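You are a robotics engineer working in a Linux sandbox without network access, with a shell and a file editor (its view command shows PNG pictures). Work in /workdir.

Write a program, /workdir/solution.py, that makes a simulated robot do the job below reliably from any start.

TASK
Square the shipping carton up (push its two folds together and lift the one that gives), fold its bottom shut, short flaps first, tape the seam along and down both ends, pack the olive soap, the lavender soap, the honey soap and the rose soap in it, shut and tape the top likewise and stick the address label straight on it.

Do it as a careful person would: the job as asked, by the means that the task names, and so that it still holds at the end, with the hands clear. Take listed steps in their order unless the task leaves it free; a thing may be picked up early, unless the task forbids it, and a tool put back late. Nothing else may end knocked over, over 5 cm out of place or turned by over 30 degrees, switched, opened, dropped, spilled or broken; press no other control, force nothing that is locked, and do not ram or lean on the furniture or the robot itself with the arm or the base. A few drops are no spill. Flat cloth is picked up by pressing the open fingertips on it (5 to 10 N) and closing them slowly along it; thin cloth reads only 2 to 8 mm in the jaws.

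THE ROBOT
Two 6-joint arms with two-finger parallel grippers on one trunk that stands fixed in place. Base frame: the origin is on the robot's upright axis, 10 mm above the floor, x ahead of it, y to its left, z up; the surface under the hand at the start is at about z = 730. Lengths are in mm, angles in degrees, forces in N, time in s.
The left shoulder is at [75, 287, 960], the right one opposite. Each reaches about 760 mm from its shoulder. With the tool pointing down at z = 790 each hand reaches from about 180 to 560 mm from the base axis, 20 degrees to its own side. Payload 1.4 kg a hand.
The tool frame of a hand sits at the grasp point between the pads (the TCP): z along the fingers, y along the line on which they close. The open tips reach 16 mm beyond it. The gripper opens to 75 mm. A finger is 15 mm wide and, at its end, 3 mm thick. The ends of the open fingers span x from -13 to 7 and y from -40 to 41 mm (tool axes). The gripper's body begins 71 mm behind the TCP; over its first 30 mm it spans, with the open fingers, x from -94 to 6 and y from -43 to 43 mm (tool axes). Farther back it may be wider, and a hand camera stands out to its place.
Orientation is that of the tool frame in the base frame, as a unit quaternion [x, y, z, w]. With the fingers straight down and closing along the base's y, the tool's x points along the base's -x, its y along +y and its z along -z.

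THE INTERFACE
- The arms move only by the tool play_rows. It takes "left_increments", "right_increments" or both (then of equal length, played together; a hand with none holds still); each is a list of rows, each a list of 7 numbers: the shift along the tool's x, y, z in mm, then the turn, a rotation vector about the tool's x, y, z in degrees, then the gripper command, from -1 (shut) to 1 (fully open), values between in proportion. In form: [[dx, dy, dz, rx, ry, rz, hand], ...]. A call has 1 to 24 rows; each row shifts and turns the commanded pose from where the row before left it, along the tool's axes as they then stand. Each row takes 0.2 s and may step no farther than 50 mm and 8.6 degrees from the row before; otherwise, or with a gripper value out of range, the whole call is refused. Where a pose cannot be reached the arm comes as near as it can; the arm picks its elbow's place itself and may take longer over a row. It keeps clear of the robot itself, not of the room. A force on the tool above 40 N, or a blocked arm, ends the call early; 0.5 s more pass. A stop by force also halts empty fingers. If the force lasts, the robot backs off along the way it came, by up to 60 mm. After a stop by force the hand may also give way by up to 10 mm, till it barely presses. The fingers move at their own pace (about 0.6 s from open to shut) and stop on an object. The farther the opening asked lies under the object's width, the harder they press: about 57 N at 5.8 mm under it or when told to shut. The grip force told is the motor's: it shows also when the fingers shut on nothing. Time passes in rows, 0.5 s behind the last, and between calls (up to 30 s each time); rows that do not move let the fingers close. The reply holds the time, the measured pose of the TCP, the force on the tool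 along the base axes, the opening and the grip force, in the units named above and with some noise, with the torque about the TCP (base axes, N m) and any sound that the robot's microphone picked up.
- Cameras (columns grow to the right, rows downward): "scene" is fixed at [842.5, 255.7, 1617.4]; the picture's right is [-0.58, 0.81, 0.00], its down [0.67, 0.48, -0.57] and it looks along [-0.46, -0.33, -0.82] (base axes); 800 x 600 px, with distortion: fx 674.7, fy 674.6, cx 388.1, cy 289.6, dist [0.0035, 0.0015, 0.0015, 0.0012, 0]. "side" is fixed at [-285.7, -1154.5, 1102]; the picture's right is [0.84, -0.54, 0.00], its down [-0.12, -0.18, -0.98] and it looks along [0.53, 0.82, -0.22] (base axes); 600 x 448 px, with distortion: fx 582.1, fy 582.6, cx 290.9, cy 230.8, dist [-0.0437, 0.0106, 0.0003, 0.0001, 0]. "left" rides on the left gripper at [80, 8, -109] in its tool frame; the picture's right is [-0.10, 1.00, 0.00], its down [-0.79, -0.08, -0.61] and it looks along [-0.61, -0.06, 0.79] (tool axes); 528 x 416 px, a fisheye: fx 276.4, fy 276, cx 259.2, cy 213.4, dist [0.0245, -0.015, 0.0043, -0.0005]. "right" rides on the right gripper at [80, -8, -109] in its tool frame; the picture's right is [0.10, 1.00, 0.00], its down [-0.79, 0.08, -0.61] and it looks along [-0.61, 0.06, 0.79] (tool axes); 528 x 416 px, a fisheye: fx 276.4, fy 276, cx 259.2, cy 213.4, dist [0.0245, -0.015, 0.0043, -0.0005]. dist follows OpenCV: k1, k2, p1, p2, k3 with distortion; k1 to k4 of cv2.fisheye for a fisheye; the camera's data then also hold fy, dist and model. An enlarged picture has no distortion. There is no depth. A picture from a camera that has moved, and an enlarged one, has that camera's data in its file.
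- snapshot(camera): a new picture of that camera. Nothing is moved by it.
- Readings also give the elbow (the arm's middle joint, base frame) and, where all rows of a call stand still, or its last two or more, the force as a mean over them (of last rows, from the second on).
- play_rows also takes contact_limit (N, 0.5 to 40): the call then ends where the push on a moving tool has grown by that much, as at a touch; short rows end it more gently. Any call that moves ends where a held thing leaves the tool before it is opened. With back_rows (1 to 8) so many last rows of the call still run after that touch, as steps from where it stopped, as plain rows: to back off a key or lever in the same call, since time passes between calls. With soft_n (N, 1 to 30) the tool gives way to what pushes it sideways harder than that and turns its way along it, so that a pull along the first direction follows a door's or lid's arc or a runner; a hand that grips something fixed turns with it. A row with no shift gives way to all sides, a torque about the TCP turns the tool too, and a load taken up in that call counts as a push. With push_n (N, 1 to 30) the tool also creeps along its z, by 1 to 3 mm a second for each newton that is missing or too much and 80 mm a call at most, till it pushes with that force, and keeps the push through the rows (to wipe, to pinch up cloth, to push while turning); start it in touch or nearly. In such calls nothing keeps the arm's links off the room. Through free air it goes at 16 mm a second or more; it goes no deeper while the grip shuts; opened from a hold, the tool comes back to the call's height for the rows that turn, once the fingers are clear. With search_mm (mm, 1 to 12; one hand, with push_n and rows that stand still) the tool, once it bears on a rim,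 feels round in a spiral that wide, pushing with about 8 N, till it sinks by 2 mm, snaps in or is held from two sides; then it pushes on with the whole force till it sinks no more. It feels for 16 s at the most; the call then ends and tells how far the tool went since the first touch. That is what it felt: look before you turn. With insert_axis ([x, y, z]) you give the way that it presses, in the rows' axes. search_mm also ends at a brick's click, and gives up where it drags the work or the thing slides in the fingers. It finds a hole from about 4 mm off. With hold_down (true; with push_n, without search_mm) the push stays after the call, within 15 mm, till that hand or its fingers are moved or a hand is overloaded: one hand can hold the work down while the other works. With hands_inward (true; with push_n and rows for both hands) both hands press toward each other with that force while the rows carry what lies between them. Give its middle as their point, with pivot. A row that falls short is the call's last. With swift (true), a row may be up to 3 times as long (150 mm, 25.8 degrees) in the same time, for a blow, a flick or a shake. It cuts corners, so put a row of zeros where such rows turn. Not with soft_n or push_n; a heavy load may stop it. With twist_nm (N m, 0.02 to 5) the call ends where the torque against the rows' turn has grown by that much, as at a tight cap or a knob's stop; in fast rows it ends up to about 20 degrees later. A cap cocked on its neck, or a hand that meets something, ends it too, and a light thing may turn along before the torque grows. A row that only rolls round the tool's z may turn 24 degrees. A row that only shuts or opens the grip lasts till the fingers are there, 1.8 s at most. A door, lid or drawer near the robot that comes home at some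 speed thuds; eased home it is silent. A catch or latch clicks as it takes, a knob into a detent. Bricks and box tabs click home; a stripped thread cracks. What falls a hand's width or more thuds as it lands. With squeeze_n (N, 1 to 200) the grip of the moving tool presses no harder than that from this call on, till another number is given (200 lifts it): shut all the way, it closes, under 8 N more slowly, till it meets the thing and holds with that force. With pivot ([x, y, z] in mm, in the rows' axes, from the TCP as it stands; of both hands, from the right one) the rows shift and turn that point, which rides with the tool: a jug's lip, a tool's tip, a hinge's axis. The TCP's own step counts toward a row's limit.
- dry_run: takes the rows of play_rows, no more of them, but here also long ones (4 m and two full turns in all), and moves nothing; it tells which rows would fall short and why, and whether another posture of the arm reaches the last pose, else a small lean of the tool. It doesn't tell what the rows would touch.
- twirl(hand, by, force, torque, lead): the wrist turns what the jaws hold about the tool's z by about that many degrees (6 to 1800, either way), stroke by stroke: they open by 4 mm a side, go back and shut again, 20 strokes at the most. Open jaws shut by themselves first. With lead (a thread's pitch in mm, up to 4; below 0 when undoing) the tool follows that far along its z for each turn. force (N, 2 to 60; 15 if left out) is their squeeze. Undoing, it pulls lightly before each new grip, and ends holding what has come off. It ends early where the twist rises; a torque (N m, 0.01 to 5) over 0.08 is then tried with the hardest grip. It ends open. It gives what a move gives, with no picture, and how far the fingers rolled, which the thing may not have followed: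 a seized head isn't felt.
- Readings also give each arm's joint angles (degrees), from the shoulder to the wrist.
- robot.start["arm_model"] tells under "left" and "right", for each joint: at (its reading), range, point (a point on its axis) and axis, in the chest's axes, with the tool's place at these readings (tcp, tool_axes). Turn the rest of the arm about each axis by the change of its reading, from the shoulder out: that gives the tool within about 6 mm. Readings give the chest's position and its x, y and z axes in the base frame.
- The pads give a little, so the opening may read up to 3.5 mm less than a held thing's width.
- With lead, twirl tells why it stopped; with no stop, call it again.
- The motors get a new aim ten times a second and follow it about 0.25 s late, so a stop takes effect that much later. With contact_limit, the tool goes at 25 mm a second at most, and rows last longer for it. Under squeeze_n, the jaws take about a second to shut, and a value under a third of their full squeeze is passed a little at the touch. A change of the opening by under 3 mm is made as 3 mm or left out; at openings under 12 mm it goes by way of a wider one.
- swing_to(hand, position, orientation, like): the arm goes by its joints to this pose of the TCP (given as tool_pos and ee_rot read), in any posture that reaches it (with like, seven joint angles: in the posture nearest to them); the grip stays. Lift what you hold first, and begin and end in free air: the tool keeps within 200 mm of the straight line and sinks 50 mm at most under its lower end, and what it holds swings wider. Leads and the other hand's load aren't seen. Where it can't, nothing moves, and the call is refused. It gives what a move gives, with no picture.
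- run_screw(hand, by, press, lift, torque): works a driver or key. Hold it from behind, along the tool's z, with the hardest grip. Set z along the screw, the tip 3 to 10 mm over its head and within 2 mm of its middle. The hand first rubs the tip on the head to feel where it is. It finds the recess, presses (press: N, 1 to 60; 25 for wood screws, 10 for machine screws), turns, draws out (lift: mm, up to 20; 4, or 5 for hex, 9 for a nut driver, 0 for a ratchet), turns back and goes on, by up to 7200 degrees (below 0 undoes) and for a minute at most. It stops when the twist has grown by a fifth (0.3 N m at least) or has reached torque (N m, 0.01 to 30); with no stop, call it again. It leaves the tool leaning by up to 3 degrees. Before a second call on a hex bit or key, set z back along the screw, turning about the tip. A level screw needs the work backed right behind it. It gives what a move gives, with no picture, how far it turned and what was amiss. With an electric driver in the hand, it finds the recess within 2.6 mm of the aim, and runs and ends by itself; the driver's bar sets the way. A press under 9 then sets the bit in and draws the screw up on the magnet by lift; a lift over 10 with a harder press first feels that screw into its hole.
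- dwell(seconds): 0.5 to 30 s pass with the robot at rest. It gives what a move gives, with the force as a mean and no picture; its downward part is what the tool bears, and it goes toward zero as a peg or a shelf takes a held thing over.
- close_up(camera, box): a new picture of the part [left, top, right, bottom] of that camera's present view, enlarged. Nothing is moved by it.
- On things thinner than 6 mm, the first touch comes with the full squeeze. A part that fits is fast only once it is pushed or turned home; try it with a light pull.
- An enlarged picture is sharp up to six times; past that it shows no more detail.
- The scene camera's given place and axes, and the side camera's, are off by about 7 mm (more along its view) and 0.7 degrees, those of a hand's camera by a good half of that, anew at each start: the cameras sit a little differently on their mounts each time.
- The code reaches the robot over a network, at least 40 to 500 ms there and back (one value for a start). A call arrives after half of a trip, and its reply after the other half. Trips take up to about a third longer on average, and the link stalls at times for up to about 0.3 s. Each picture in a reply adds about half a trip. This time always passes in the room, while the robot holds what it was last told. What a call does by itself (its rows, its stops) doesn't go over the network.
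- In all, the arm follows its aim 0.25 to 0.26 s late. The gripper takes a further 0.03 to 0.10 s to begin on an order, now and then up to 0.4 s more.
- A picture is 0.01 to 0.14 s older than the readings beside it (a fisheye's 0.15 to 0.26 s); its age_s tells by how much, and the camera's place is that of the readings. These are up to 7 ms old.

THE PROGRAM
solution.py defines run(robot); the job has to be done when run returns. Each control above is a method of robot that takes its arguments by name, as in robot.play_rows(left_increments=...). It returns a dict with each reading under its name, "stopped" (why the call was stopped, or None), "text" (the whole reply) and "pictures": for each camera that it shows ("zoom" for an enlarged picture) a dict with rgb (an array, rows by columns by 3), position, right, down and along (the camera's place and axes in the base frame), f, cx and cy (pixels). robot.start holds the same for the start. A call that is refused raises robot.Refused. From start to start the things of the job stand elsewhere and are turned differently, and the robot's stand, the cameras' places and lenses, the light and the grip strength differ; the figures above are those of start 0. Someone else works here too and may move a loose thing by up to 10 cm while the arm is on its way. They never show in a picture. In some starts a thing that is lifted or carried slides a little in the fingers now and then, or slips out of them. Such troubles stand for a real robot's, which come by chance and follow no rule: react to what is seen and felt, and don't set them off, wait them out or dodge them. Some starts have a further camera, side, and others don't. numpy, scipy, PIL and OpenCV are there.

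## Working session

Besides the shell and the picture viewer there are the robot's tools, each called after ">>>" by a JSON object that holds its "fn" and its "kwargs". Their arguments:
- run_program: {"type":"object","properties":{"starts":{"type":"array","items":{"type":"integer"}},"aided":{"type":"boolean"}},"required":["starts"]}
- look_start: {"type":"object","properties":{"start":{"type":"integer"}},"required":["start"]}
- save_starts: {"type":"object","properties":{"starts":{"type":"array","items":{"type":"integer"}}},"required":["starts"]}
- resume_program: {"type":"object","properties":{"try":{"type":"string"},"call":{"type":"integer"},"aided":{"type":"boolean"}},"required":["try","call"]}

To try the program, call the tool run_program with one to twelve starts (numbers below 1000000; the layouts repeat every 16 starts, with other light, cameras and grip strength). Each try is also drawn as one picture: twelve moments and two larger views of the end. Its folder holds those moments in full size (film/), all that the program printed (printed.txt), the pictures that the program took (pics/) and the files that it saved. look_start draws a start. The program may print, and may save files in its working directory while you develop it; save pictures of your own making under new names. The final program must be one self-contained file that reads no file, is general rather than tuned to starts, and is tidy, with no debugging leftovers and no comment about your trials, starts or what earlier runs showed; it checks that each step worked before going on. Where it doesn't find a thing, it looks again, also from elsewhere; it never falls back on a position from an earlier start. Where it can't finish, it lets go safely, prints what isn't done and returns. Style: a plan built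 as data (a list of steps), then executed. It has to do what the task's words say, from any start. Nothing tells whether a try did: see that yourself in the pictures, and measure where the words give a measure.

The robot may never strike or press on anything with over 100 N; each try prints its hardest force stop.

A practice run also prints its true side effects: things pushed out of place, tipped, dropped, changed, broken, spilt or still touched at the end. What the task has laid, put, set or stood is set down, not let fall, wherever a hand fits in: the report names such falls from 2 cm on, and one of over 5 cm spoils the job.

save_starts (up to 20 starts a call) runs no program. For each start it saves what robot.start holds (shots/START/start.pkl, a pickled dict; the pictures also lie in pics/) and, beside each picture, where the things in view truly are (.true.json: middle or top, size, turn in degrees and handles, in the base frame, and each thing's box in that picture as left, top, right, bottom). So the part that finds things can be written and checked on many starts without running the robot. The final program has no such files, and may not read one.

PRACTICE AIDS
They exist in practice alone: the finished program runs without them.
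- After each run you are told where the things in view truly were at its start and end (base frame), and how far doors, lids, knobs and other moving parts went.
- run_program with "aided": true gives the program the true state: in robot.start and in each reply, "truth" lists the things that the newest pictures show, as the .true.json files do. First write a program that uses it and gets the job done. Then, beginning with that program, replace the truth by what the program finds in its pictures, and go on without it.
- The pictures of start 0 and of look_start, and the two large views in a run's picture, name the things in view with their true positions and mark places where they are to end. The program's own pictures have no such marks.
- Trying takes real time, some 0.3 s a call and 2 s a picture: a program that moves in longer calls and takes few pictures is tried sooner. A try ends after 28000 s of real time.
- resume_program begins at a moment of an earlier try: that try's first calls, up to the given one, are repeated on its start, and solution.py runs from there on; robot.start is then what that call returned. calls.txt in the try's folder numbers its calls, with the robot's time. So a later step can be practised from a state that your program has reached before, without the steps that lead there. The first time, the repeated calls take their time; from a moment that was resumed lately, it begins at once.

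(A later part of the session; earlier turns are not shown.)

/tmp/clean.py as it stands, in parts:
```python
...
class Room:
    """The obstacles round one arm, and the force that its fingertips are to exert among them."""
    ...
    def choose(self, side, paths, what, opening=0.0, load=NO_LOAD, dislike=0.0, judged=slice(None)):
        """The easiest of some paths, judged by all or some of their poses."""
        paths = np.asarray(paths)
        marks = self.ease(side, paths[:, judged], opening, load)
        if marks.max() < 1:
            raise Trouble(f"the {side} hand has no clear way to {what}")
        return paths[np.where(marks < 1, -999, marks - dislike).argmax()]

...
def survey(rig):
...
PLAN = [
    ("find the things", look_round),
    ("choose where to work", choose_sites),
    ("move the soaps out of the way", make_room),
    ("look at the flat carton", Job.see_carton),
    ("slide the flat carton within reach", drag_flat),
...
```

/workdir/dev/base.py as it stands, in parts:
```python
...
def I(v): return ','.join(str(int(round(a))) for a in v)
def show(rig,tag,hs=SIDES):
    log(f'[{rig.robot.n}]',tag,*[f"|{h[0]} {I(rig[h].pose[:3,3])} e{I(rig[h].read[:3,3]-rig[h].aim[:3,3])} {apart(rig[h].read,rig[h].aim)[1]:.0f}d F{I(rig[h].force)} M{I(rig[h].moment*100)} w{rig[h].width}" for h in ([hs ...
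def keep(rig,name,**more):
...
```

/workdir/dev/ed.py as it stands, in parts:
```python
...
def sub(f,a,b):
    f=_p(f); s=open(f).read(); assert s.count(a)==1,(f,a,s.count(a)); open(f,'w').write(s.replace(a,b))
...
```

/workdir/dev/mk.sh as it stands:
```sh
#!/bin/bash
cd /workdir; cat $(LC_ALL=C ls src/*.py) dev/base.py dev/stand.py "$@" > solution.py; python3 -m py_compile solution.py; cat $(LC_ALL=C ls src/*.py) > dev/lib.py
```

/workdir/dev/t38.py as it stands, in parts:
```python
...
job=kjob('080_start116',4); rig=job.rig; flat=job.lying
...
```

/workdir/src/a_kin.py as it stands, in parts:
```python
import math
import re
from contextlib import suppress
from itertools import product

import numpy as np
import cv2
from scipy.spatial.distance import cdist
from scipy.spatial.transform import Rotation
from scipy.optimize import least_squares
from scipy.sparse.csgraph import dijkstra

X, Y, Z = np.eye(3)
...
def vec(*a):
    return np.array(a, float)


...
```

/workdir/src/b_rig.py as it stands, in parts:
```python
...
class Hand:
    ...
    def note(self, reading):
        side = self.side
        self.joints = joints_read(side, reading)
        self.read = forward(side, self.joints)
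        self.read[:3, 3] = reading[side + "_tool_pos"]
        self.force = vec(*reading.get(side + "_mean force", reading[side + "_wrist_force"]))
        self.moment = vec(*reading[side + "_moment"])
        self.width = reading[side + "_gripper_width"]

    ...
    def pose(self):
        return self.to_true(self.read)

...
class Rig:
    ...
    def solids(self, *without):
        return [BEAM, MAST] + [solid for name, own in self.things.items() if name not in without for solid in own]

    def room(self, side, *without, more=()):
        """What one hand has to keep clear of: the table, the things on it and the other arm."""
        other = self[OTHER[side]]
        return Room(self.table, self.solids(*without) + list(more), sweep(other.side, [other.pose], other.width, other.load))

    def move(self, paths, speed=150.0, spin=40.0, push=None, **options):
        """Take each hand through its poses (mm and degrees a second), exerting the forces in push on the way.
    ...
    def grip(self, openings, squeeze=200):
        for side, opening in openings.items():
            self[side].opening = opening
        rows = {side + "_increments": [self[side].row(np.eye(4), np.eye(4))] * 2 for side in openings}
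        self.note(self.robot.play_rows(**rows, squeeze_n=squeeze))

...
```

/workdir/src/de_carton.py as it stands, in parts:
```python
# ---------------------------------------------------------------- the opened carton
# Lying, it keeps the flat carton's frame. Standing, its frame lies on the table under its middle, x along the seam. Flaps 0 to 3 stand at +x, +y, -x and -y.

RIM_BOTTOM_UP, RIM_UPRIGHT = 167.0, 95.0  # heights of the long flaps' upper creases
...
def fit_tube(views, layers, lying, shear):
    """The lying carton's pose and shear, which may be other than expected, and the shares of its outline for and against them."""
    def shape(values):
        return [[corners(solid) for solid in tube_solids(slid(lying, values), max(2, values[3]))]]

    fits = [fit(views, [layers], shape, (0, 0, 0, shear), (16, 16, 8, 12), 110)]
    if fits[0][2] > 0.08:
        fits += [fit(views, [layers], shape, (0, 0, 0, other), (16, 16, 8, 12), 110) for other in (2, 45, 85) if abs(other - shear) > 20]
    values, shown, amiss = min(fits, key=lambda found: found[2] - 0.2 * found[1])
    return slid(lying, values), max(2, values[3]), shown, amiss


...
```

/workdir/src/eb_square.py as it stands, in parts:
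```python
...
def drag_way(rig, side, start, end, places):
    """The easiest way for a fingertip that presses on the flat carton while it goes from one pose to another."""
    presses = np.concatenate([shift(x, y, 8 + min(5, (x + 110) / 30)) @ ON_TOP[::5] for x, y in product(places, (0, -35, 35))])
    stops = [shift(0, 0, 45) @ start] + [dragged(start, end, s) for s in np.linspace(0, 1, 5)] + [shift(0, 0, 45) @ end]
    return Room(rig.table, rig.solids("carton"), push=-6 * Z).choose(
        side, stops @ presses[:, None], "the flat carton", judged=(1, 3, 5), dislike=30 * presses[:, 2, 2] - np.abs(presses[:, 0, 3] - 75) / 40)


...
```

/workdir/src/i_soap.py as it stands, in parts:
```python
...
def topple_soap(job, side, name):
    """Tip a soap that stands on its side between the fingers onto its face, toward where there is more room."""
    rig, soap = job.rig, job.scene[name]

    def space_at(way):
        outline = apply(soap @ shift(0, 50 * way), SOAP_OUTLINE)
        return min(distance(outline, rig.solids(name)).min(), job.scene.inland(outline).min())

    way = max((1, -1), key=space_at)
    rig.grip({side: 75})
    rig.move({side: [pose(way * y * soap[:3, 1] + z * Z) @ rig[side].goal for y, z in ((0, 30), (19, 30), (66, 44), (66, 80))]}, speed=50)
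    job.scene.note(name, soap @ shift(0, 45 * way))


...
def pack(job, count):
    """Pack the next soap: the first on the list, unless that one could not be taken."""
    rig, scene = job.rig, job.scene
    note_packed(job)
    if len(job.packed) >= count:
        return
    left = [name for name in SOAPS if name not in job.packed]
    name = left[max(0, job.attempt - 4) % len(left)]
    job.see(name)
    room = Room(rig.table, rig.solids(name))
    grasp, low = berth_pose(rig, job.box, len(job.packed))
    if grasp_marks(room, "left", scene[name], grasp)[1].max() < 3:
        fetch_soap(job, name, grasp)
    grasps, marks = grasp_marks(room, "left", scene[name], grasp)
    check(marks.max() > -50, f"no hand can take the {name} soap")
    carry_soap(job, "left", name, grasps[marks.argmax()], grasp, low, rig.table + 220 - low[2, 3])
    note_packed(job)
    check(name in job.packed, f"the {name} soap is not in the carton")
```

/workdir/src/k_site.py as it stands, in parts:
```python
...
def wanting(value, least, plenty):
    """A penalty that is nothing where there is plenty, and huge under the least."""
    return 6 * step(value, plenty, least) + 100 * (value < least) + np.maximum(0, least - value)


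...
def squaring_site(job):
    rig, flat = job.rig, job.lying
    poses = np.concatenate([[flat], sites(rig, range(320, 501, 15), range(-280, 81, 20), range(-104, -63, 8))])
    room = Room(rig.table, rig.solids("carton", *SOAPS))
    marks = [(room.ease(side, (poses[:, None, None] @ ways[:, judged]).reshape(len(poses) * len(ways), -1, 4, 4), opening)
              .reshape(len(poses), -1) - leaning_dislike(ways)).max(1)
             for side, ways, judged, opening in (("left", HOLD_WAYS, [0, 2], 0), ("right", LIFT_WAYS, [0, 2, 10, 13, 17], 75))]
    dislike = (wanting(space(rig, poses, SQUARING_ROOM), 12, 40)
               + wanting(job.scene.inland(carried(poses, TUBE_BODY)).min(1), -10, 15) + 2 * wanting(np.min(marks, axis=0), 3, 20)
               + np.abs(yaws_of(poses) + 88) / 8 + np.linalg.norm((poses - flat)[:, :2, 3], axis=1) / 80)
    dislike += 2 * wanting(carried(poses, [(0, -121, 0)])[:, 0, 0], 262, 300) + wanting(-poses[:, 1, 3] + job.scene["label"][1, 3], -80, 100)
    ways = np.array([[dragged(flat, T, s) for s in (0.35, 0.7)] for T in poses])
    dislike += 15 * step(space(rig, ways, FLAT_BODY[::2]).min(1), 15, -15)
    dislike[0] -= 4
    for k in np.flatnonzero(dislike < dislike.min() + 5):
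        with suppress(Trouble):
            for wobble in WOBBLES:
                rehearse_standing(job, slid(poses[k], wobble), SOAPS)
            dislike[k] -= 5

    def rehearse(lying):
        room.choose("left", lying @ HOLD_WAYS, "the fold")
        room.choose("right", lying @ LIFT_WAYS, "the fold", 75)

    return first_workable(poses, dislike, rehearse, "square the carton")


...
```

```bash
cd /workdir; python3 - <<'E'
import sys; sys.path.insert(0,'dev')
from ed import *
sub('src/a_kin.py','from scipy.optimize import least_squares\n','')
sub('src/a_kin.py','''import math
import re
from contextlib import suppress
from itertools import product

import numpy as np
import cv2
from scipy.spatial.distance import cdist
from scipy.spatial.transform import Rotation
from scipy.sparse.csgraph import dijkstra

X, Y, Z''','''"""Square a flat carton up, shut and tape its bottom, pack four soaps, shut and tape its top, and label it.

The job is the list PLAN at the end. Before it come the arms' model, the cameras' calibration, the finding of things
and the steps. Poses are 4 x 4 matrices; lengths are in mm, angles in degrees and forces in N."""
import math
import re
from contextlib import suppress
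from itertools import product

import cv2
import numpy as np
from scipy.sparse.csgraph import dijkstra
from scipy.spatial.distance import cdist
from scipy.spatial.transform import Rotation

# ---------------------------------------------------------------- geometry

X, Y, Z''')
sub('src/de_carton.py','x along the seam. Flaps 0 to 3','x along the seam.\n# Flaps 0 to 3')
sub('src/de_carton.py','(16, 16, 8, 12), 110) for other in (2, 45, 85)','(16, 16, 8, 12), 110)\n                 for other in (2, 45, 85)')
sub('src/eb_square.py','''    return Room(rig.table, rig.solids("carton"), push=-6 * Z).choose(
        side, stops @ presses[:, None], "the flat carton", judged=(1, 3, 5), dislike=30 * presses[:, 2, 2] - np.abs(presses[:, 0, 3] - 75) / 40)''','''    room, dislike = Room(rig.table, rig.solids("carton"), push=-6 * Z), 30 * presses[:, 2, 2] - np.abs(presses[:, 0, 3] - 75) / 40
    return room.choose(side, stops @ presses[:, None], "the flat carton", judged=(1, 3, 5), dislike=dislike)''')
sub('src/i_soap.py','''    rig.grip({side: 75})
    rig.move({side: [pose(way * y * soap[:3, 1] + z * Z) @ rig[side].goal for y, z in ((0, 30), (19, 30), (66, 44), (66, 80))]}, speed=50)''','''    path = [pose(way * y * soap[:3, 1] + z * Z) @ rig[side].goal for y, z in ((0, 30), (19, 30), (66, 44), (66, 80))]
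    rig.grip({side: 75})
    rig.move({side: path}, speed=50)''')
sub('src/k_site.py','262, 300) + wanting(-poses','262, 300)\n    dislike += wanting(-poses')
sub('src/k_site.py','''    rig, scene = job.rig, job.scene
    views, disagreement = survey(rig)''','''    views, disagreement = survey(job.rig)''')
sub('src/b_rig.py','''        self.moment = vec(*reading[side + "_moment"])\n''','')
sub('dev/base.py',' M{I(rig[h].moment*100)}','')
E
cat src/f_flaps.py src/h_turn.py
```

```text
# ---------------------------------------------------------------- folding the flaps

SHARES = (1, 0.65, 0.35)  # of a way that may be too long to go at once
RAMP = ((0, 0, 7.5), (12, 0, 7), (26, 4, 5.5), (40, 10, 4.5), (55, 11, 4), (68, 15, 4))  # flap angle, hand's turn, force


def ramp_ways(k, places):
    """Ways to fold a flap by its top edge under a sloping side of the shut fingers, and the forces that it takes.

    The push is so steep that the light carton stays put. The ways are given from the middle of the carton's rim."""
    flap, end = CREASES[k], 90 if k % 2 else 118
    fingers = FINGERS[:28, :3] @ np.swapaxes(ATTITUDES, 1, 2)
    tips = fingers[np.arange(len(fingers)), (fingers[:, :8] @ vec(sn(25), 0, -cs(25))).argmax(1)]
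    behind = fingers[:, 8:] - tips[:, None]
    slopes = np.degrees(np.arctan2(behind[..., 2], behind[..., 0]))
    paths = []
    for i in np.flatnonzero(np.abs(slopes.min(1) - 27) < 4):
        ramp = behind[i, slopes[i].argmin()]
        ramp = 17 * ramp / math.hypot(ramp[0], ramp[2])
        path = [pose(rotv(Y * a) @ (-4, 0, 75), rotv(Y * flatter)) @ pose(-tips[i] - ramp, ATTITUDES[i])
                for a, flatter, _ in RAMP]
        path += [pose(rotv(Y * a) @ (-4, -ramp[1], 57), rotv(Y * flatter)) @ pose(-tips[i], ATTITUDES[i])
                 for a, flatter in np.linspace((80, 15), (end, 0), 3)]
        paths += [flap @ shift(0, place, 0) @ np.array(path) for place in places]
    stages = [(force, 14) for *_, force in RAMP] + [(5, 90 - a) for a in np.linspace(80, end, 3)]
    return np.array(paths), np.array([flap[:3, :3] @ rotv(Y * -slant) @ -Z * force * (1.4 if k % 2 else 1) for force, slant in stages])


def wedge_ways():
    """Ways to hold both short flaps down, one with the fingertips and one with the heel of the fingers."""
    poses = []
    for roll, skew in product(range(0, 19, 6), range(-24, 9, 4)):
        R = rotv(Z * skew) @ rotv(X * roll) @ rotv(Y * 33) @ down()
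        tip, heel = R @ (-6, 0, 16), R @ (-94, 0, -52)
        poses += [pose(vec(0, y, -2) - (*(tip + heel)[:2] / 2, heel[2]), R) for y in range(25, 44, 3)]
    return np.stack([shift(0, 0, 90) @ poses, poses], 1)


RAMP_WAYS = [ramp_ways(k, places) for k, places in enumerate(((0,), (20, 40), (-15, 0), (70, 85)))]
RAMP_SIDES = ("right", "right", "right", "left")
WEDGE_WAYS = wedge_ways()


def ramp_way(rig, box, rim, k, without=(), other=None):
    flaps = carton_solids(box, rim, (0, 0, 0, 0))[1:]
    body, end = block(box, (-114, -79, 0), (114, 79, rim - 25)), block(box, (60, -79, 0), (114, 79, rim - 4))
    near = (flaps[1:], [body], [*flaps[1::2], end], [flaps[1], body])[k]
    paths = box @ shift(0, 0, rim) @ RAMP_WAYS[k][0]
    judged = [0, 2, 4] if k == 3 else [0, 2, 4, 6, 8]
    room = Room(rig.table, rig.solids("carton", *without) + near, other, RAMP_WAYS[k][1][judged] @ box[:3, :3].T)
    return room.choose(RAMP_SIDES[k], paths, "a flap", judged=judged, dislike=8 * paths[:, 0, 2, 2])


def wedge_way(rig, box, rim, without=()):
    beside = carton_solids(box, rim, (90, -8, 90, 30))[2::2]
    overlaid = np.maximum(-17 - carried(WEDGE_WAYS[:, 1], PALM[:8, :3])[..., 1].min(1), 0)  # by the near flap, as that comes down
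    return Room(rig.table, rig.solids("carton", *without) + beside).choose(
        "right", box @ shift(0, 0, rim) @ WEDGE_WAYS, "the short flaps", dislike=8 * WEDGE_WAYS[:, 0, 2, 2] + 3 * overlaid)


class Ramp:
    """One hand's way over one flap, from where that flap stands."""

    def __init__(self, job, k):
        self.rig, self.side = job.rig, RAMP_SIDES[k]
        self.path = ramp_way(job.rig, job.box, job.rim, k, other=job.rig.room(self.side).other)
        self.forces = RAMP_WAYS[k][1] @ job.box[:3, :3].T
        self.done = int(np.argmin([abs(angle + 4 - job.flaps[k]) for angle, *_ in RAMP]))
        outward = 75 * sn(min(0, job.flaps[k] + 4)) * flap_frame(job.box, k, job.rim)[:3, 0]
        self.path[0, :3, 3] += outward
        job.rig[self.side].opening = 0
        job.rig.travel(self.side, shift(0, 0, 40) @ self.path[self.done])
        job.rig.move({self.side: shift(0, 0, 8) @ self.path[self.done]}, speed=60)

    def go(self, until=9):
        part = slice(self.done, until)
        self.rig.move({self.side: self.path[part]}, speed=40, push={self.side: (self.forces[part], TIP)})
        self.done = until

    def lag(self):
        log('   lag', round(apart(self.rig[self.side].pose, self.rig[self.side].goal)[0]))
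        return apart(self.rig[self.side].pose, self.rig[self.side].goal)[0]

    def lean_aside(self, solids):
        """Keep the flap down, but turn the hand about its fingertips, away from some solids."""
        last, rig = self.path[-1], self.rig
        turns = np.array(list(product(range(-30, 31, 10), repeat=3)))
        poses = np.array([touching(apply(last, TIP), rotv(by) @ last[:3, :3]) for by in turns])
        points = carried(poses, np.vstack([FINGERS[8:], PALM])[:, :3])
        rise = (points[..., 2] - apply(last, TIP)[2]) / np.linalg.norm(points - apply(last, TIP), axis=-1)
        dislike = np.linalg.norm(turns, axis=1) / 5 + wanting(rise.min(1), 0.1, 0.25) - np.minimum(distance(points[:, 8:], solids).min(1), 25)
        aside = rig.room(self.side, "carton").choose(self.side, poses[:, None], "a flap", dislike=dislike)
        log('   aside', I(logr(aside[0][:3, :3] @ last[:3, :3].T)), round(distance(apply(aside[0], FINGERS[16:, :3]), solids).min()))
        rig.move({self.side: aside}, push={self.side: (self.forces[-1], TIP)})


def pinch_way(job, stops, rim, flaps=(0, 0, 0, 0), shear=90, without=(), which=(1, 3)):
    """A hand and its way that take the open carton by a long flap and lead that through some of the carton's poses."""
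    ways = list(product(which, (1, -1), (0, -35, 35), range(-45, 46, 15)))
    grasps = np.array([flap_frame(HERE, k, rim, shear) @ turn(Y, flaps[k] * (abs(flaps[k]) > 16))
                       @ touching(vec(-2, place, 48), rotv(X * tilt) @ axes(-Z, way * X)) for k, way, place, tilt in ways])
    stops = np.array([shift(0, 0, 55) @ stops[0], *stops, shift(0, 0, 55) @ stops[-1]])
    solids = carton_solids(HERE, rim, flaps, shear)
    cramped = distance(carried(grasps, FINGERS[:, :3]), solids[1::2]).min(1) < 12
    cramped |= (distance(carried(grasps, PALM[:, :3]), solids) - PALM[:, 3]).min(1) < 10
    side, k = job.either_hand(stops @ grasps[~cramped, None], "a flap", 46, np.abs(ways)[~cramped, 2:].sum(1) / 15, without)
    return side, stops @ grasps[~cramped][k]


def tow_stops(start, end):
    return [blend(start, end, s) for s in np.linspace(0, 1, 4)]


def pinch(job, side, path):
    rig = job.rig
    job.approach({side: path}, 46)
    rig.move({side: path[1]}, speed=80)
    rig.grip({side: 0})
    check(rig[side].width > 1, "the flap is not in the fingers")


def leave_flap(rig, side, path):
    rig.move({side: path[-2]}, speed=50)
    rig.grip({side: 36})
    rig.move({side: path[-1]})


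def spread_flaps(job):
    """Bend the long flaps a little outward, so that the short ones pass between them."""
    for k in (1, 3):
        crease = flap_frame(HERE, k, job.rim, job.shear)
        stops = [job.box, job.box @ crease @ turn(Y, -22) @ inv(crease), job.box]
        side, path = pinch_way(job, stops, job.rim, job.flaps, job.shear, which=[k])
        pinch(job, side, path)
        job.rig.move({side: path[1:3]}, speed=40, push={side: (-6 * Z, TIP)})
        DEV(job, 'spread', [side])
        leave_flap(job.rig, side, path)
        job.flaps[k] = 0
        job.see_carton([side])


def tow_box(job, site):
    """Take the open carton to a site: through the air while it is empty, since the table's drag would skew it."""
    rig, site = job.rig, job.sites[site]
    for allowed in (1, 1.3, 1.6, 2):
        gap, angle = apart(job.box, site)
        if gap < 12 * allowed and angle < 3.5 * allowed:
            return
        ends = (blend(job.box, site, share) for share in SHARES)
        end, (side, path) = first_possible(ends, lambda end: pinch_way(job, tow_stops(job.box, end), job.rim, job.flaps, job.shear))
        pinch(job, side, path)
        rig.move({side: shift(0, 0, 3 if job.packed else 24) @ path[1:-1]}, speed=80, spin=30)
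        DEV(job, 'towed', [side])
        if job.packed:
            rig.move({side: path[-2] @ inv(rig[side].pose) @ path[-2]}, speed=50)  # makes up for the arm's lag
        leave_flap(rig, side, path)
        job.box = end
        job.see_carton([side])
    check(apart(job.box, site)[0] < 25, "the carton does not follow the hand")


def fold_short(job, k):
    rig, enough = job.rig, 58 if job.rim == RIM_BOTTOM_UP else 45  # the soaps stop the top flaps early
    if job.flaps[k] > enough:
        return
    if job.attempt:
        tow_box(job, "work")
    if job.attempt % 2 and job.flaps[k] < 20:
        spread_flaps(job)
    job.free("left")
    ramp = Ramp(job, k)
    if job.packed:
        ramp.path[-1] = blend(*ramp.path[-2:], 0.5)
    ramp.go(4)
    check(ramp.lag() < (35 if job.attempt else 15), "a short flap is jammed")
    ramp.go()
    rig.rest(2.0)
    DEV(job, 'short', 'right')
    rig.move({"right": shift(0, 0, 70) @ rig["right"].goal})
    job.flaps[k] = enough + 15
    job.see_carton(["right"], [k], lambda: job.flaps[k] <= enough)
    check(job.flaps[k] > enough, "a short flap has not taken its fold")


def fold_long(job):
    rig = job.rig
    if min(job.flaps[1::2]) > 40:
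        return
    shove_box(job, job.sites["work"], lambda: check_site(job.box, job.sites["work"], 55))
    if job.flaps[3] < 35:
        wedge = wedge_way(rig, job.box, job.rim)
        job.approach({"right": wedge}, 0)
        rig.move({"right": wedge[1]}, speed=60, push={"right": (-6 * Z, (-50, 0, -18))})
        DEV(job, "wedge")
        near = Ramp(job, 3)
        near.go(4)
        DEV(job, "near55")
        rig.move({"right": [pose(8 * job.box[:3, 1]) @ blend(wedge[1], wedge[0], s) for s in (0.1, 1)]}, speed=80)
        rig.move({"right": shift(0, -120, 0) @ wedge[0]})
    else:
        job.free("right")
        near = Ramp(job, 3)
    near.go()
    check(near.lag() < 35, "the carton has slid from under the left hand")
    near.lean_aside([flap_solids(job.box, job.rim, (0, angle, 0, 0))[1] for angle in range(0, 90, 10)])
    job.flaps = [90, job.flaps[1], 90, 90]
    job.see_carton(["right"])
    Ramp(job, 1).go()
    DEV(job, "both")
    rig.rest(1.5)
    rig.move({side: shift(0, 0, 80) @ rig[side].goal for side in SIDES}, speed=80)
    job.note_box(flaps=(88, 53, 88, 53))
    job.free("right")
    job.see_carton(["left"], [1, 3], lambda: min(job.flaps[1::2]) <= 40)
    check(min(job.flaps[1::2]) > 40, "a long flap has not taken its fold")


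# ---------------------------------------------------------------- turning the carton over

END_TIPS = {side: pose(114 * out) @ fingertips(out, 8) for side, out in zip(SIDES, (-X, X))}
AXLE = vec(0, -50, 108)  # held here between two fingertips, the carton swings round by its own weight
ROLL = np.array([shift(0, y, 108 * cs(a) + 129 * sn(a) + clear) @ turn(X, -a) @ pose(-AXLE) for a, y, clear in
                 ((0, -50, 0), (25, -58, 5), (50, -68, 14), (63, -31, 8), (76, 5, 5), (90, 40, 2))])
ROLL_STOPS = np.array([pose(apply(T, AXLE), rotv(X * a)) for T, a in zip(ROLL, (22, 0, -22, -22, -22, -22))])
ROLLED = shift(0, 17, 0)
ROLL_ROOM = carried(ROLL, BOX_BODY[::2]).reshape(-1, 3)


def end_way(rig, side, boxes, stops, without=(), half=79):
    """The way for a fingertip that comes to one of the carton's ends, goes with it and leaves it; stops are abreast of it."""
    rooms = [Room(rig.table, rig.solids("carton", *without) + [block(box, (-98, -half, 0), (98, half, 171))])
             for box in (boxes[0], *boxes, boxes[-1])]
    out = -X if side == "left" else X
    ways = np.array([stops[0] @ pose(24 * out), *stops, stops[-1] @ pose(24 * out)]) @ END_TIPS[side][:, None]
    keep = inverse(side, ways)[1].min(1) > 0
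    marks = np.min([room.ease(side, ways[keep, k:k + 1]) for k, room in enumerate(rooms)], axis=0)
    check(marks.max(initial=0) > (6 if without else 2), f"no clear way leads the {side} hand to the carton's end")
    tips = END_TIPS[side][keep]
    return ways[keep][(marks + 25 * np.minimum(marks - 7, 0) - 15 * tips[:, :3, 2] @ out - 40 * slipping(tips, out)).argmax()]


def clasp_ways(rig, boxes, stops, without=()):
    """Ways for two fingertips that take the carton by its ends and lead the line between them through some poses."""
    return {side: end_way(rig, side, boxes, stops, without) for side in SIDES}


def clasp(job, boxes, stops):
    rig, paths = job.rig, clasp_ways(job.rig, boxes, stops)
    along = np.array([stops[0], *stops, stops[-1]])[:, :3, 0]
    job.approach(paths, 0)
    for part, force, speed in ((1, 0, 40), (1, 9, 20), (slice(2, -1), 9, 60), (-2, 0, 40), (-1, 0, 80)):
        pushes = {side: (s * force * along[part], TIP) for side, s in zip(SIDES, (1, -1))}
        poses = {side: path[part].copy() for side, path in paths.items()}
        for side in SIDES:
            poses[side][..., :3, 3] += pushes[side][0] / 3
        rig.move(poses, speed=speed, spin=30, push=pushes)
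        if speed == 60: DEV(job, 'clasp', SIDES, stops[-1][:3, 3], 550)


def shove_way(box, target, rim=RIM_BOTTOM_UP):
    boxes = np.array([blend(box, target, s) for s in (0, 0.5, 1)])
    return boxes, boxes @ pose({RIM_BOTTOM_UP: AXLE, RIM_SIDE: (0, 20, 110), RIM_UPRIGHT: (0, 0, 60)}[rim])


def rehearse_turn(job, box, without=()):
    check(distance(apply(box, ROLL_ROOM), job.rig.solids("carton", *without)).min() > 10, "there is no room to roll the carton")
    clasp_ways(job.rig, box @ ROLL, box @ ROLL_STOPS, without)
    stand_way(job, box @ ROLLED, BOX_HALF, without)


def check_site(box, site, allowed):
    check(vec(*apart(box, site)) @ (1, 2) < allowed, "the carton is not where it should be")


def draw_box(job):
    """Draw the carton to where both hands reach it, under one fingertip on its farther edge."""
    rig, box = job.rig, job.box
    way = unit((400, -100, rig.table) - box[:3, 3])
    edge = box[:3, 3] - way / np.abs(way @ box[:3, :2] / (105, 72)).max() + (job.rim + 4) * Z
    paths = np.array([pose(edge + far * way + up * Z) for far, up in ((0, 50), (0, 0), (60, 0), (60, 50))]) @ ON_TOP[:, None]
    side, k = job.either_hand(paths, "the carton's top", 0, 20 * paths[:, 0, 2, 2])
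    job.approach({side: paths[k]}, 0)
    rig.move({side: paths[k, 1]}, speed=50)
    rig.move({side: paths[k, 1:3]}, speed=40, push={side: (-(4 + 2 * len(job.packed)) * Z, TIP)})
    DEV(job, 'drawn', [side])
    rig.ease_off(side)
    rig.move({side: paths[k, 3]})
    job.box = pose(50 * way) @ box


def shove_box(job, site, rehearse):
    """Slide the carton to a site, unless a rehearsal goes through where it stands."""
    for _ in range(4):
        if possible(rehearse):
            return
        for share in SHARES:
            boxes, stops = shove_way(job.box, blend(job.box, site, share), job.rim)
            if possible(clasp_ways, job.rig, boxes, stops):
                clasp(job, boxes, stops)
                job.box = boxes[-1]
                break
        else:
            draw_box(job)
        job.see_carton()
    rehearse()


def see_stance(job):
    """Tell by the tape on its end which way up the carton is."""
    job.see_carton()
    for side, out in (("right", 1), ("left", -1))[::1 - 2 * (job.attempt % 2)]:
        with suppress(Trouble):
            points = apply(job.box, [(114 * out, y, z) for y in (-50, 50) for z in (25, 145)])
            view = job.watch([side], points, 35, 300, toward=out * job.box[:3, 0])
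            shares = {rim: taped_share([view], job.box @ bottom @ end_face(90 - 90 * out), DOWN_END) for rim, bottom in
                      ((RIM_BOTTOM_UP, shift(0, 0, 171)), (RIM_SIDE, shift(0, 85, 79) @ turn(X, -90)), (RIM_UPRIGHT, turn(X, 180)))}
            record(job, 'stance', [view])
            if max(shares.values()) > 0.6:
                job.rim = max(shares, key=lambda rim: (shares[rim], rim == job.rim))
                return job.note_box(flaps=[90 * (job.rim == RIM_BOTTOM_UP)] * 4)
    raise Trouble("it is not to be seen which way up the carton is")


def roll_box(job):
    """Roll the carton onto its side, its opening toward the robot."""
    if job.rim != RIM_BOTTOM_UP:
        return
    shove_box(job, job.sites["turn"], lambda: rehearse_turn(job, job.box))
    clasp(job, job.box @ ROLL, job.box @ ROLL_STOPS)
    job.box, job.rim, job.shear = job.box @ ROLLED, RIM_SIDE, 90
    see_stance(job)
    check(job.rim != RIM_BOTTOM_UP, "the carton has not rolled")


def right_box(job):
    """Stand the carton on its shut bottom."""
    if job.rim == RIM_SIDE:
        site = job.sites["turn"] @ ROLLED
        with suppress(Trouble):
            shove_box(job, site, lambda: check_site(job.box, site, 40 / (1 + job.attempt)))
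        job.box, job.rim = lift_flap(job, job.box, BOX_HALF), RIM_UPRIGHT
        see_stance(job)
    check(job.rim == RIM_UPRIGHT, "the carton has not come upright")
```

```bash
cd /workdir; cat src/g_gun.py src/g_tape.py
```

```text
# ---------------------------------------------------------------- handling the tape gun

ROLLER, GUN_MIDDLE = vec(220, -33, 29), vec(100, 10, 27)  # in the gun's frame
GUN_BALLS = np.array([(x, 0, 29, 20) for x in (-60, -25, 10, 45)] + [(195, -15, 29, 32)]
                     + [(115 + 30 * cs(a), 25 + 30 * sn(a), 29, 36) for a in range(0, 360, 60)])
GUN_PARTS = [*GUN_RED, *GUN_ROLL, *drum(ROLLER[:2], 12, 3, 55), block(HERE, (40, -20, 0), (150, 40, 3)),
             block(HERE, (150, -35, 0), (205, 0, 3))]
GUN_PLATE = np.array([(40, -18, 0), (226, -38, 0), (146, 40, 0), (40, 40, 0)], float)
GUN_WEB = block(pose((160, 55, 0), rotv(Z * -56)), (0, -1, 5), (104, 1, 53))
GUN_LOOKS = [(red_look, GUN_RED + drum((115, 25), 36, 4, 8)), (orange_look, GUN_ROLL + [GUN_WEB])]
GUN_STANCES = [HERE, shift(0, 0, 21) @ turn(Y, -4) @ turn(X, 180) @ shift(0, 0, -29),  # on its plate, its hub or either edge
               shift(0, 0, 37) @ turn(Y, -21) @ turn(X, -90), shift(0, 0, 20) @ turn(Y, -6.6) @ turn(X, 90)]
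GUN_CORNERS = np.vstack([corners(solid) for solid in GUN_PARTS])
HUB = np.array([(115, 25, 54) + 36.5 * level(a) for a in range(0, 360, 10)])
GUN_GRASP = pose((32, 0, 25), rotv(Y * -20) @ axes(-Z, -Y))
TIPPED = [rotv(X * -90), rotv(Y * 15) @ rotv(X * -90), rotv(X * -35), rotv(X * 35)]  # it then sinks onto its edge, or its plate


def gun_grasps():
    """The poses in which a hand fits round the gun's handle, roller or roll, and how much each is disliked."""
    holds = [((x, 0, 29), across, (32 - x) / 20) for x in (-50, -30, -12, 14, 32) for across in (Y, Z)]
    holds += [(ROLLER, Z, 6)] + [(ROLLER + up * Z, level(a), 8 + abs(a - 35) / 10) for up in (-12, 12) for a in range(-10, 111, 15)]
    holds += [((115, 25, 29) + 38 * level(a), Z, 4) for a in range(0, 360, 45)]
    grasps = np.array([touching(at, rotv(across * angle) @ axes(np.cross(across, X + Z), way * across), (0, 0, 2))
                       for at, across, _ in holds for way in (-1, 1) for angle in range(0, 360, 9)])
    own = opened(FINGERS, 75, PALM)
    fits = (distance(carried(grasps, own[:, :3]), GUN_PARTS) - own[:, 3]).min(1) > 7
    return grasps[fits], np.repeat([dislike for *_, dislike in holds], 80)[fits]


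SLIDING_GRASPS, SLIDING_DISLIKES = gun_grasps()


def pick_marks(rig, guns):
    """How easily the right hand comes down on the gun's handle, in each of some places."""
    low = guns @ GUN_GRASP
    return Room(rig.table, rig.solids("gun")).ease("right", np.stack([shift(0, 0, 60) @ low, low], 1), 60)


def hold_gun(hand, held):
    hand.take("gun", held, 4.2, GUN_MIDDLE, GUN_BALLS)


def gun_seat(view, tool):
    """The gun's pose in the tool's axes, by its red hub, or None where that does not show."""
    def seat(values):
        return inv(GUN_GRASP) @ turn(Y, values[1], GUN_GRASP[:3, 3]) @ turn(Z, values[2], GUN_GRASP[:3, 3]) @ shift(values[0])

    layer = evidence(view, lambda *tint: 2 * np.maximum(red_look(*tint), 0) - 1)
    values, shown, amiss = fit([view], [[layer]], lambda v: [[apply(tool @ seat(v), HUB)]], (0, 0, 0), (4, 4, 3), 25)
    log_held(JOB[0], view, values, shown, amiss)
    return seat(values) if shown > 0.35 and amiss < 0.2 else None


def see_held_gun(job):
    """See how the gun sits in the fingers."""
    hand = job.rig["right"]
    view = job.look("right")
    seat = gun_seat(view, view.place @ inv(hand.mount @ hand.mount_error))
    check(17 < hand.width < 27 and seat is not None, "the tape gun is not in the fingers")
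    hold_gun(hand, seat)


def fallen_gun(scene, views, middle):
    """The pose of the gun near a point, however it lies, and the shares of its outline that speak for and against it."""
    layers = [scene.layers("gun", views, look, middle) for look, _ in GUN_LOOKS]
    layers[0] = [np.maximum(layer, evidence(view, red_look)) for view, layer in zip(views, layers[0])]  # nothing else is so red
    windows = [(Window(view, layer, middle, 300), np.array([corners(solid) for solid in solids]))
               for own, (_, solids) in zip(layers, GUN_LOOKS) for view, layer in zip(views, own)]

    def inside(gun):
        return np.concatenate([[0]] + [window.cover(apply(gun, parts), [apply(gun, GUN_PLATE)]) for window, parts in windows])

    def likeness(gun):
        return inside(gun).sum()

    guns = []
    for stance in GUN_STANCES:
        stance = pose(-apply(stance, GUN_MIDDLE) * (1, 1, 0)) @ stance
        shapes = [([np.maximum(layer, -0.2) for layer in own], moved(solids, stance)) for own, (_, solids) in zip(layers, GUN_LOOKS)]
        starts = [search(views, shapes, (30, 50), scene.rig.table, np.add.outer(middle[:2], (-200, 200)), yaws)
                  for yaws in np.arange(0, 360, 10).reshape(12, -1)]
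        for start in sorted(starts, key=lambda T: -likeness(T @ stance))[:3]:
            guns.append(slid(start, climb(lambda v: likeness(slid(start, v) @ stance), (0, 0, 0), (10, 10, 8), 5)) @ stance)
    gun = max(guns, key=likeness)
    return gun, np.maximum(inside(gun), 0).mean(), np.mean(inside(gun) < -0.5)


def see_gun(job):
    """Find the gun. After a mishap it may have fallen, and lie anywhere and in any way."""
    scene = job.scene
    if not job.attempt and not job.gun_amiss:
        job.see("gun", ["right"])
        return scene["gun"]
    job.gun_amiss = True
    for _ in range(4):
        middle, points, views = apply(scene["gun"], GUN_MIDDLE), apply(scene["gun"], GUN_BALLS[:, :3]), []
        for _ in range(2):
            views.append(job.watch(SIDES, points, 68, 350, views))
        gun, shown, amiss = fallen_gun(scene, views, middle)
        log_fit(scene, "gun", views, scene["gun"], gun, shown, amiss)
        if shown < 0.15 or amiss > shown / 2:
            views += job.overview()
            red = [np.maximum(layer, 0) for layer in scene.layers("gun", views, red_look)]
            gun = search(views, [(red, GUN_RED)], (35, 51), job.rig.table, ((100, 1000), (-950, 400)))
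        scene.note("gun", gun)
        if shown > 0.25 and amiss < shown / 4 and np.linalg.norm(apply(gun, GUN_MIDDLE) - middle) < 90:
            return gun
    raise Trouble("the tape gun is not to be made out")


def gun_room(job, guns):
    """How far the gun keeps off other things in each of some poses, and how far its heavy part lies inside the table's edges."""
    balls = carried(guns, GUN_BALLS[:, :3])
    return (distance(balls, job.rig.solids("gun")) - GUN_BALLS[:, 3]).min(1), job.scene.inland(balls[:, 2:]).min(1)


def gun_on_table(rig, middle, R):
    gun = touching(middle, R, GUN_MIDDLE)
    return shift(0, 0, rig.table - apply(gun, GUN_CORNERS)[:, 2].min()) @ gun


def gun_stages(job, start, goal):
    """Poses into which the gun might be slid, turned or tipped, and how much is left to do from each to a goal."""
    middle, aim = apply(start, GUN_MIDDLE), apply(goal, GUN_MIDDLE)
    yaw, wanted = heading(start[:, 0]), heading(goal[:, 0])
    spots = [*np.linspace(middle, aim, 3), *(middle + far * level(way) for far in (80, 170) for way in range(0, 360, 45))]
    attitudes = [rotv(Z * -yaw) @ start[:3, :3]] + (TIPPED if start[2, 2] < 0.5 else [])
    stages = np.array([gun_on_table(job.rig, spot, rotv(Z * (yaw + by)) @ attitude) for spot, by, attitude
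                       in product(spots, (0, wanted - yaw, -120, -90, -60, -30, 30, 60, 90, 120), attitudes)][1:])
    middles = stages @ pose(GUN_MIDDLE)
    clear, inland = gun_room(job, stages)
    return stages, (np.linalg.norm(middles[:, :2, 3] - aim[:2], axis=1) / 12 + np.abs(wrap(yaws_of(stages) - wanted)) / 6
                    + 30 * np.arccos(np.clip(stages[:, 2, 2], -1, 1)) + np.maximum(from_base("right", middles) - 430, 0) / 12
                    + wanting(clear, 10, 80) + wanting(inland, -20, 60))


def skids(start, places):
    """How far the gun's heavy part goes sideways on the way to each of some places. Led by the roller, it only trails."""
    heel = vec(80, 10, 29)
    along = (places + start)[:, :3, :3] @ (ROLLER - heel)
    return np.abs(np.cross(along, carried(places, [heel])[:, 0] - apply(start, heel))[:, 2]) / (np.linalg.norm(along, axis=1) + 1)


def gun_way(job, goals, dislike):
    """The hand, its path and the gun's new pose, to bring the gun to the best of some goals or nearer to it; else None."""
    rig, start = job.rig, job.scene["gun"]
    room, choices = Room(rig.table, rig.solids("gun")), []
    stages, rest = gun_stages(job, start, goals[dislike.argmin()])
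    low = start @ SLIDING_GRASPS
    downs = np.stack([shift(0, 0, 60) @ low, low], 1)
    for places, dislikes in ((goals, dislike - dislike.min()), (stages, rest - rest.min())):
        places, dislikes = places[dislikes < 100], dislikes[dislikes < 100]
        tipping = np.abs(places[:, 2, :3] - start[2, :3]).max(1) > 0.05  # only the handle gives hold enough for that
        foremost = np.where(tipping, 50, np.where((skids(start, places) > 12) & (abs(start[2, 2]) > 0.5), 200, 300))
        for side in SIDES:
            first = room.ease(side, downs, 75) - 99 * (np.abs(low[:, 2, 1]) > 0.1)
            liked = first - SLIDING_DISLIKES - 8 * low[:, 2, 2]
            for k in np.flatnonzero(first > 3)[::1 + (first > 3).sum() // 60]:
                last = room.ease(side, (places @ SLIDING_GRASPS[k])[:, None], 75) - 99 * (SLIDING_GRASPS[k, 0, 3] > foremost)
                choices += [(dislikes[j] - liked[k] + max(0, first[k] - last[j]), side, k, places[j]) for j in np.flatnonzero(last > 3)]
        for _, side, k, place in sorted(choices, key=lambda choice: choice[0])[:400]:
            middles = [blend(start @ pose(GUN_MIDDLE), place @ pose(GUN_MIDDLE), s) for s in np.linspace(0, 1, 7)]
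            guns = np.array([gun_on_table(rig, T[:3, 3], T[:3, :3]) for T in middles])
            path = np.array([downs[k, 0], *guns @ SLIDING_GRASPS[k], place @ SLIDING_GRASPS[k] @ shift(0, 0, -80)])
            if all(gaps.min() > min(gaps[0] - 4, gaps[-1] - 4, 8) for gaps in gun_room(job, guns)) and room.ease(side, [path], 75)[0] > 1:
                log('  slide', side[0], I(apply(place, GUN_MIDDLE)), I(logr(place[:3, :3])), 'at', I(SLIDING_GRASPS[k][:3, 3]), 'tilt', round(math.degrees(math.acos(-low[k, 2, 2]))))
                return side, path, place
    return None


def slide_gun(job, goals, dislike):
    rig, way = job.rig, gun_way(job, goals, dislike)
    if not way:
        job.gun_amiss = True
        return job.rake("gun", [GUN_MIDDLE, (10, 0, 29), (-45, 0, 29), ROLLER])
    side, path, place = way
    job.approach({side: path}, 75)
    if not job.gun_amiss and (inv(job.scene["gun"]) @ path[1])[0, 3] < 100:  # from farther forward its handle does not show
        job.confirm(side, "gun")
    rig.move({side: path[1]}, speed=60)
    rig.grip({side: 0})
    DEV(job, 'slide', [side], path[1][:3, 3], 420)
    check(rig[side].width > 15, "the tape gun is not in the fingers")
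    rig.move({side: path[2:-1]}, speed=80, spin=30)
    DEV(job, 'slid', [side], path[-2][:3, 3], 420)
    job.scene.note("gun", place)
    rig.grip({side: 75})
    rig.move({side: path[-1]}, speed=80)


def docks(job):
    """Places round the gun's own from which the right hand can take it as the taping needs, and how much each is disliked."""
    moves = np.array(list(product(range(-120, 121, 30), range(-90, 91, 30), range(-20, 81, 10))))
    places = np.array([slid(job.sites["gun"], move) for move in moves])
    clear, inland = gun_room(job, places)
    return places, (np.abs(moves) @ (0.03, 0.03, 0.05) + 3 * wanting(pick_marks(job.rig, places), 10, 22)
                    + wanting(clear, 15, 90) + wanting(inland, 0, 40))


def take_gun(job):
    """Take the gun as the taping needs it; where it does not lie so that the wrist can, turn it first."""
    rig, hand, scene = job.rig, job.rig["right"], job.scene
    if hand.holds == "gun":
        return
    for least in (8, *[3] * 8):
        job.sites.setdefault("gun", see_gun(job))
        if scene["gun"][2, 2] > 0.9 and pick_marks(rig, scene["gun"][None])[0] > least:
            break
        slide_gun(job, *docks(job))
    else:
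        raise Trouble("the tape gun does not come within reach")
    job.hover("right", "gun", GUN_GRASP, 60)
    rig.move({"right": scene["gun"] @ GUN_GRASP}, speed=80)
    rig.grip({"right": 0})
    check(17 < hand.width < 27, "the tape gun is not in the fingers")
    job.sites.setdefault("dock", scene["gun"])
    scene.forget("gun")
    hold_gun(hand, inv(GUN_GRASP))
    rig.move({"right": shift(0, 0, 70) @ hand.goal}, speed=80)
    see_held_gun(job)
    job.gun_amiss = False


def put_gun_down(job):
    rig, hand, place = job.rig, job.rig["right"], job.sites["dock"]
    rig.travel("right", shift(0, 0, 70) @ place @ inv(hand.held))
    see_held_gun(job)
    low = place @ inv(hand.held)
    rig.move({"right": shift(0, 0, 15) @ low}, speed=80)
    rig.move({"right": low}, speed=30)
    hand.release()
    rig.move({"right": low})
    rig.grip({"right": 60})
    rig.move({"right": shift(0, 0, 60) @ low})
    job.scene.note("gun", place)
    job.scene.find("gun", [job.look("right")], place)


def secure_gun(job):
    """Pick the gun up and lay it aside, if it has fallen."""
    if job.gun_amiss:
        take_gun(job)
        put_gun_down(job)


def return_gun(job):
    """Leave the gun as it was found."""
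    moves, middle = np.array(list(product((0, -15, 15), (0, -15, 15), (0, -7, 7)))), pose(GUN_MIDDLE)
    home = job.sites["gun"] @ middle
    for allowed in (20, 24, 28, 32, 36, 40):
        if np.all(apart(see_gun(job) @ middle, home) < vec(1, 0.5) * allowed):
            return
        slide_gun(job, np.array([slid(home, move) for move in moves]) @ inv(middle), np.abs(moves) @ (0.3, 0.3, 0.6))
    raise Trouble("the tape gun does not lie as it did")


# ---------------------------------------------------------------- taping

OVER, BESIDE = 12, 126  # where the roller's middle is as it touches the carton's top or its end
DOWN_END = (12, 20, 28)  # how far below the top the tape is looked for
STROKE = ((BESIDE + 25, -55, -15), (BESIDE, -12, -15), (104, OVER, 5), (10, OVER, 15), (-40, OVER, 35), (-90, OVER, 52),
          (-BESIDE, 0, 55), (-BESIDE, -55, 55), (-BESIDE - 40, -55, 15))  # the roller's x and z, the gun's pitch
BRACES = list(product((-85, -70, -55, -40), (35, 45, 55, 65), range(-75, 1, 15), range(0, 360, 30)))  # x, tilt, way, roll
BRACE_POSES = np.array([touching(vec(x, 58, 0), rotv(Z * way) @ rotv(Y * -tilt) @ down(roll)) for x, tilt, way, roll in BRACES])


def gun_at(top, stops):
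    """The gun with its roller over the seam, set to be drawn toward -x; at pitch 0 its handle is upright."""
    return np.expand_dims(top, -3) @ np.array([touching(vec(x, 0, z), rotv(Y * -pitch) @ axes(-Y, X), ROLLER)
                                               for x, z, pitch in stops])


def stroke_marks(rig, tops, without=()):
    """How easily cartons with these tops are taped."""
    guns, room = gun_at(tops, STROKE), Room(rig.table, rig.solids("carton", "gun", *without))
    clear = (distance(carried(guns, GUN_BALLS[:, :3]), room.solids) - GUN_BALLS[:, 3]).min((1, 2))
    return np.minimum(room.ease("right", guns @ GUN_GRASP, 22), clear)


def brace_way(rig, top, without=()):
    """The left hand's way onto the carton's corner, beside the gun as it goes down the end."""
    ending = gun_at(top, STROKE[3:-1])
    taping = sweep("right", [*ending, *gun_at(top, [(-BESIDE - 9, -10, 55), STROKE[-1]])] @ GUN_GRASP, 22, margin=8)
    guns = [solid for gun in ending for solid in moved(GUN, gun)]
    room = Room(rig.table, rig.solids("carton", *without) + guns, taping, -20 * Z)
    braces = top @ BRACE_POSES
    low = (FINGERS[:, :3] @ braces[:, 2, :3].T).min(0) - 16 * braces[:, 2, 2]
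    braces[:, 2, 3] -= low
    return room.choose("left", np.stack([shift(0, 0, 40) @ braces, braces], 1), "the carton's corner",
                       dislike=vec(*(tilt / 10 - x / 10 for x, tilt, *_ in BRACES)) + 50 * (low < -6))


def rehearse_tape(rig, box, rim, without=()):
    top = box @ shift(0, 0, rim + 4)
    check(stroke_marks(rig, top[None], without)[0] > (1 if without else -6), "there is no room to draw the tape gun along")
    brace_way(rig, top, without)


def tape(job):
    """Lay tape up one end, along the seam and down the other end, and cut it; the left hand keeps the carton shut."""
    rig, left, right = job.rig, job.rig["left"], job.rig["right"]
    if job.taped == job.rim:
        with suppress(Trouble):
            return check_tape(job)
    shove_box(job, job.sites["work"], lambda: rehearse_tape(rig, job.box, job.rim))
    take_gun(job)
    top = job.box @ shift(0, 0, job.rim + 4)
    along = top[:3, 0]

    def draw(stops, force=(0, 0, 0), speed=50):
        rig.move({"right": gun_at(top, stops) @ inv(right.held)}, speed=speed,
                 push={"right": (vec(*force), apply(right.held, ROLLER))})
        log_roller(job, top, stops)

    brace = brace_way(rig, top)
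    hold = [top @ touching(vec(-80, 0, up), rotv(Y * -40) @ axes(-Z, Y)) for up in (60, 30, 0)]
    left.opening = 64
    rig.travel("left", hold[0])
    rig.move({"left": hold[1:2 + (job.taped == job.rim)]}, speed=50)
    force = 0
    for most in (14, 22, 22):
        force = min(most, force + 29 - left.force[2])
        rig.move({"left": hold[2]}, speed=40, push={"left": (-force * Z, TIP)})
    log('   hold', round(force), I(left.force))
    job.note_box(flaps=(90, 90, 90, 90))
    rig.travel("right", gun_at(top, STROKE)[0] @ inv(right.held))
    see_held_gun(job)
    draw([(BESIDE, -55, -15)])
    draw([(BESIDE, -55, -15), (BESIDE, -12, -15)], -4 * along, 40)
    draw([(BESIDE - 3, -10, -15), (BESIDE - 5, 4, -10), (110, 10, 0)])
    draw([(104, OVER, 5), (10, OVER, 15)], -6 * Z)
    job.taped = job.rim
    rig.ease_off("left")
    rig.move({"left": pose(-40 * along) @ hold[0]})
    left.opening = 0
    rig.travel("left", brace[0])
    rig.move({"left": brace[1]}, speed=50)
    rig.move({"left": brace[1]}, push={"left": (-20 * Z, TIP)})
    log('   brace', I(apply(inv(top) @ brace[1], TIP)), I(apply(inv(top) @ left.pose, TIP)), I(left.force @ top[:3, :3]))
    draw([(-40, OVER, 35), (-90, OVER, 52), (-102, OVER, 53)], -6 * Z)
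    draw([(-112, OVER, 54), (-BESIDE - 6, 6, 55), (-BESIDE - 9, -16, 55)])
    draw([(-BESIDE, -16, 55), (-BESIDE, -55, 55)], 4 * along, 40)
    log('   brace', I(apply(inv(top) @ left.pose, TIP)), I(left.force @ top[:3, :3]))
    draw([(-BESIDE, -55, 30)], 2 * along)
    draw([(-BESIDE - 40, -55, 15)])
    rig.ease_off("left")
    rig.move({"left": brace[0]})
    job.free("left")
    draw([(-BESIDE - 40, 40, 15)], speed=120)
    put_gun_down(job)
    check_tape(job)


def taped_share(views, face, along):
    """The share of a line on one of the carton's faces that some view shows more orange than the card on both sides."""
    points, more = apply(face, grid(along, (-50, -8, 8, 50), 0)), np.full(len(along), -np.inf)
    for view in views:
        orange = view.sample(points, cv2.blur(view.tints[0] + view.tints[1], (3, 3)))
        clear = view.sample(points, view.clear).min(1) > 0.9
        more = np.maximum(more, np.where(clear, orange[:, 1:3].min(1) - orange[:, ::3].mean(1), -np.inf))
    if len(views) and more.min() < 0.2: log('  orange', I(100 * more[np.isfinite(more)]))
    return np.sum(more > 0.1) / max(np.isfinite(more).sum(), 1)


def shows_tape(job, views, sides, face, along, **sight):
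    """Whether tape lies along a line. Glare takes its colour away, so it is also looked at from elsewhere."""
    while len(views) < 4 and taped_share(views, face, along) < 0.85:
        views.append(job.watch(sides, apply(face, [(along[0], -50, 0), (along[-1], 50, 0)]), earlier=views, **sight))
        record(job, 'tape', views[-1:], end=face)
    return taped_share(views, face, along) > 0.6


def end_face(way):
    """One of the carton's ends, from the middle of its shut top: x leads down it and z out of it."""
    return turn(Z, way) @ shift(114, 0, 0) @ turn(Y, 90)


def check_tape(job):
    job.flaps = [90] * 4
    views = job.see_carton(["right"])
    top = job.box @ shift(0, 0, job.rim + 4)
    check(shows_tape(job, views, SIDES, top, range(-100, 101, 20)), "the tape does not cover the seam")
    for side, way in (("right", 0), ("left", 180)):
        end = top @ end_face(way)
        check(shows_tape(job, [], [side], end, DOWN_END, steep=35, far=260, toward=end[:3, 2]), "the tape does not go down an end")
```

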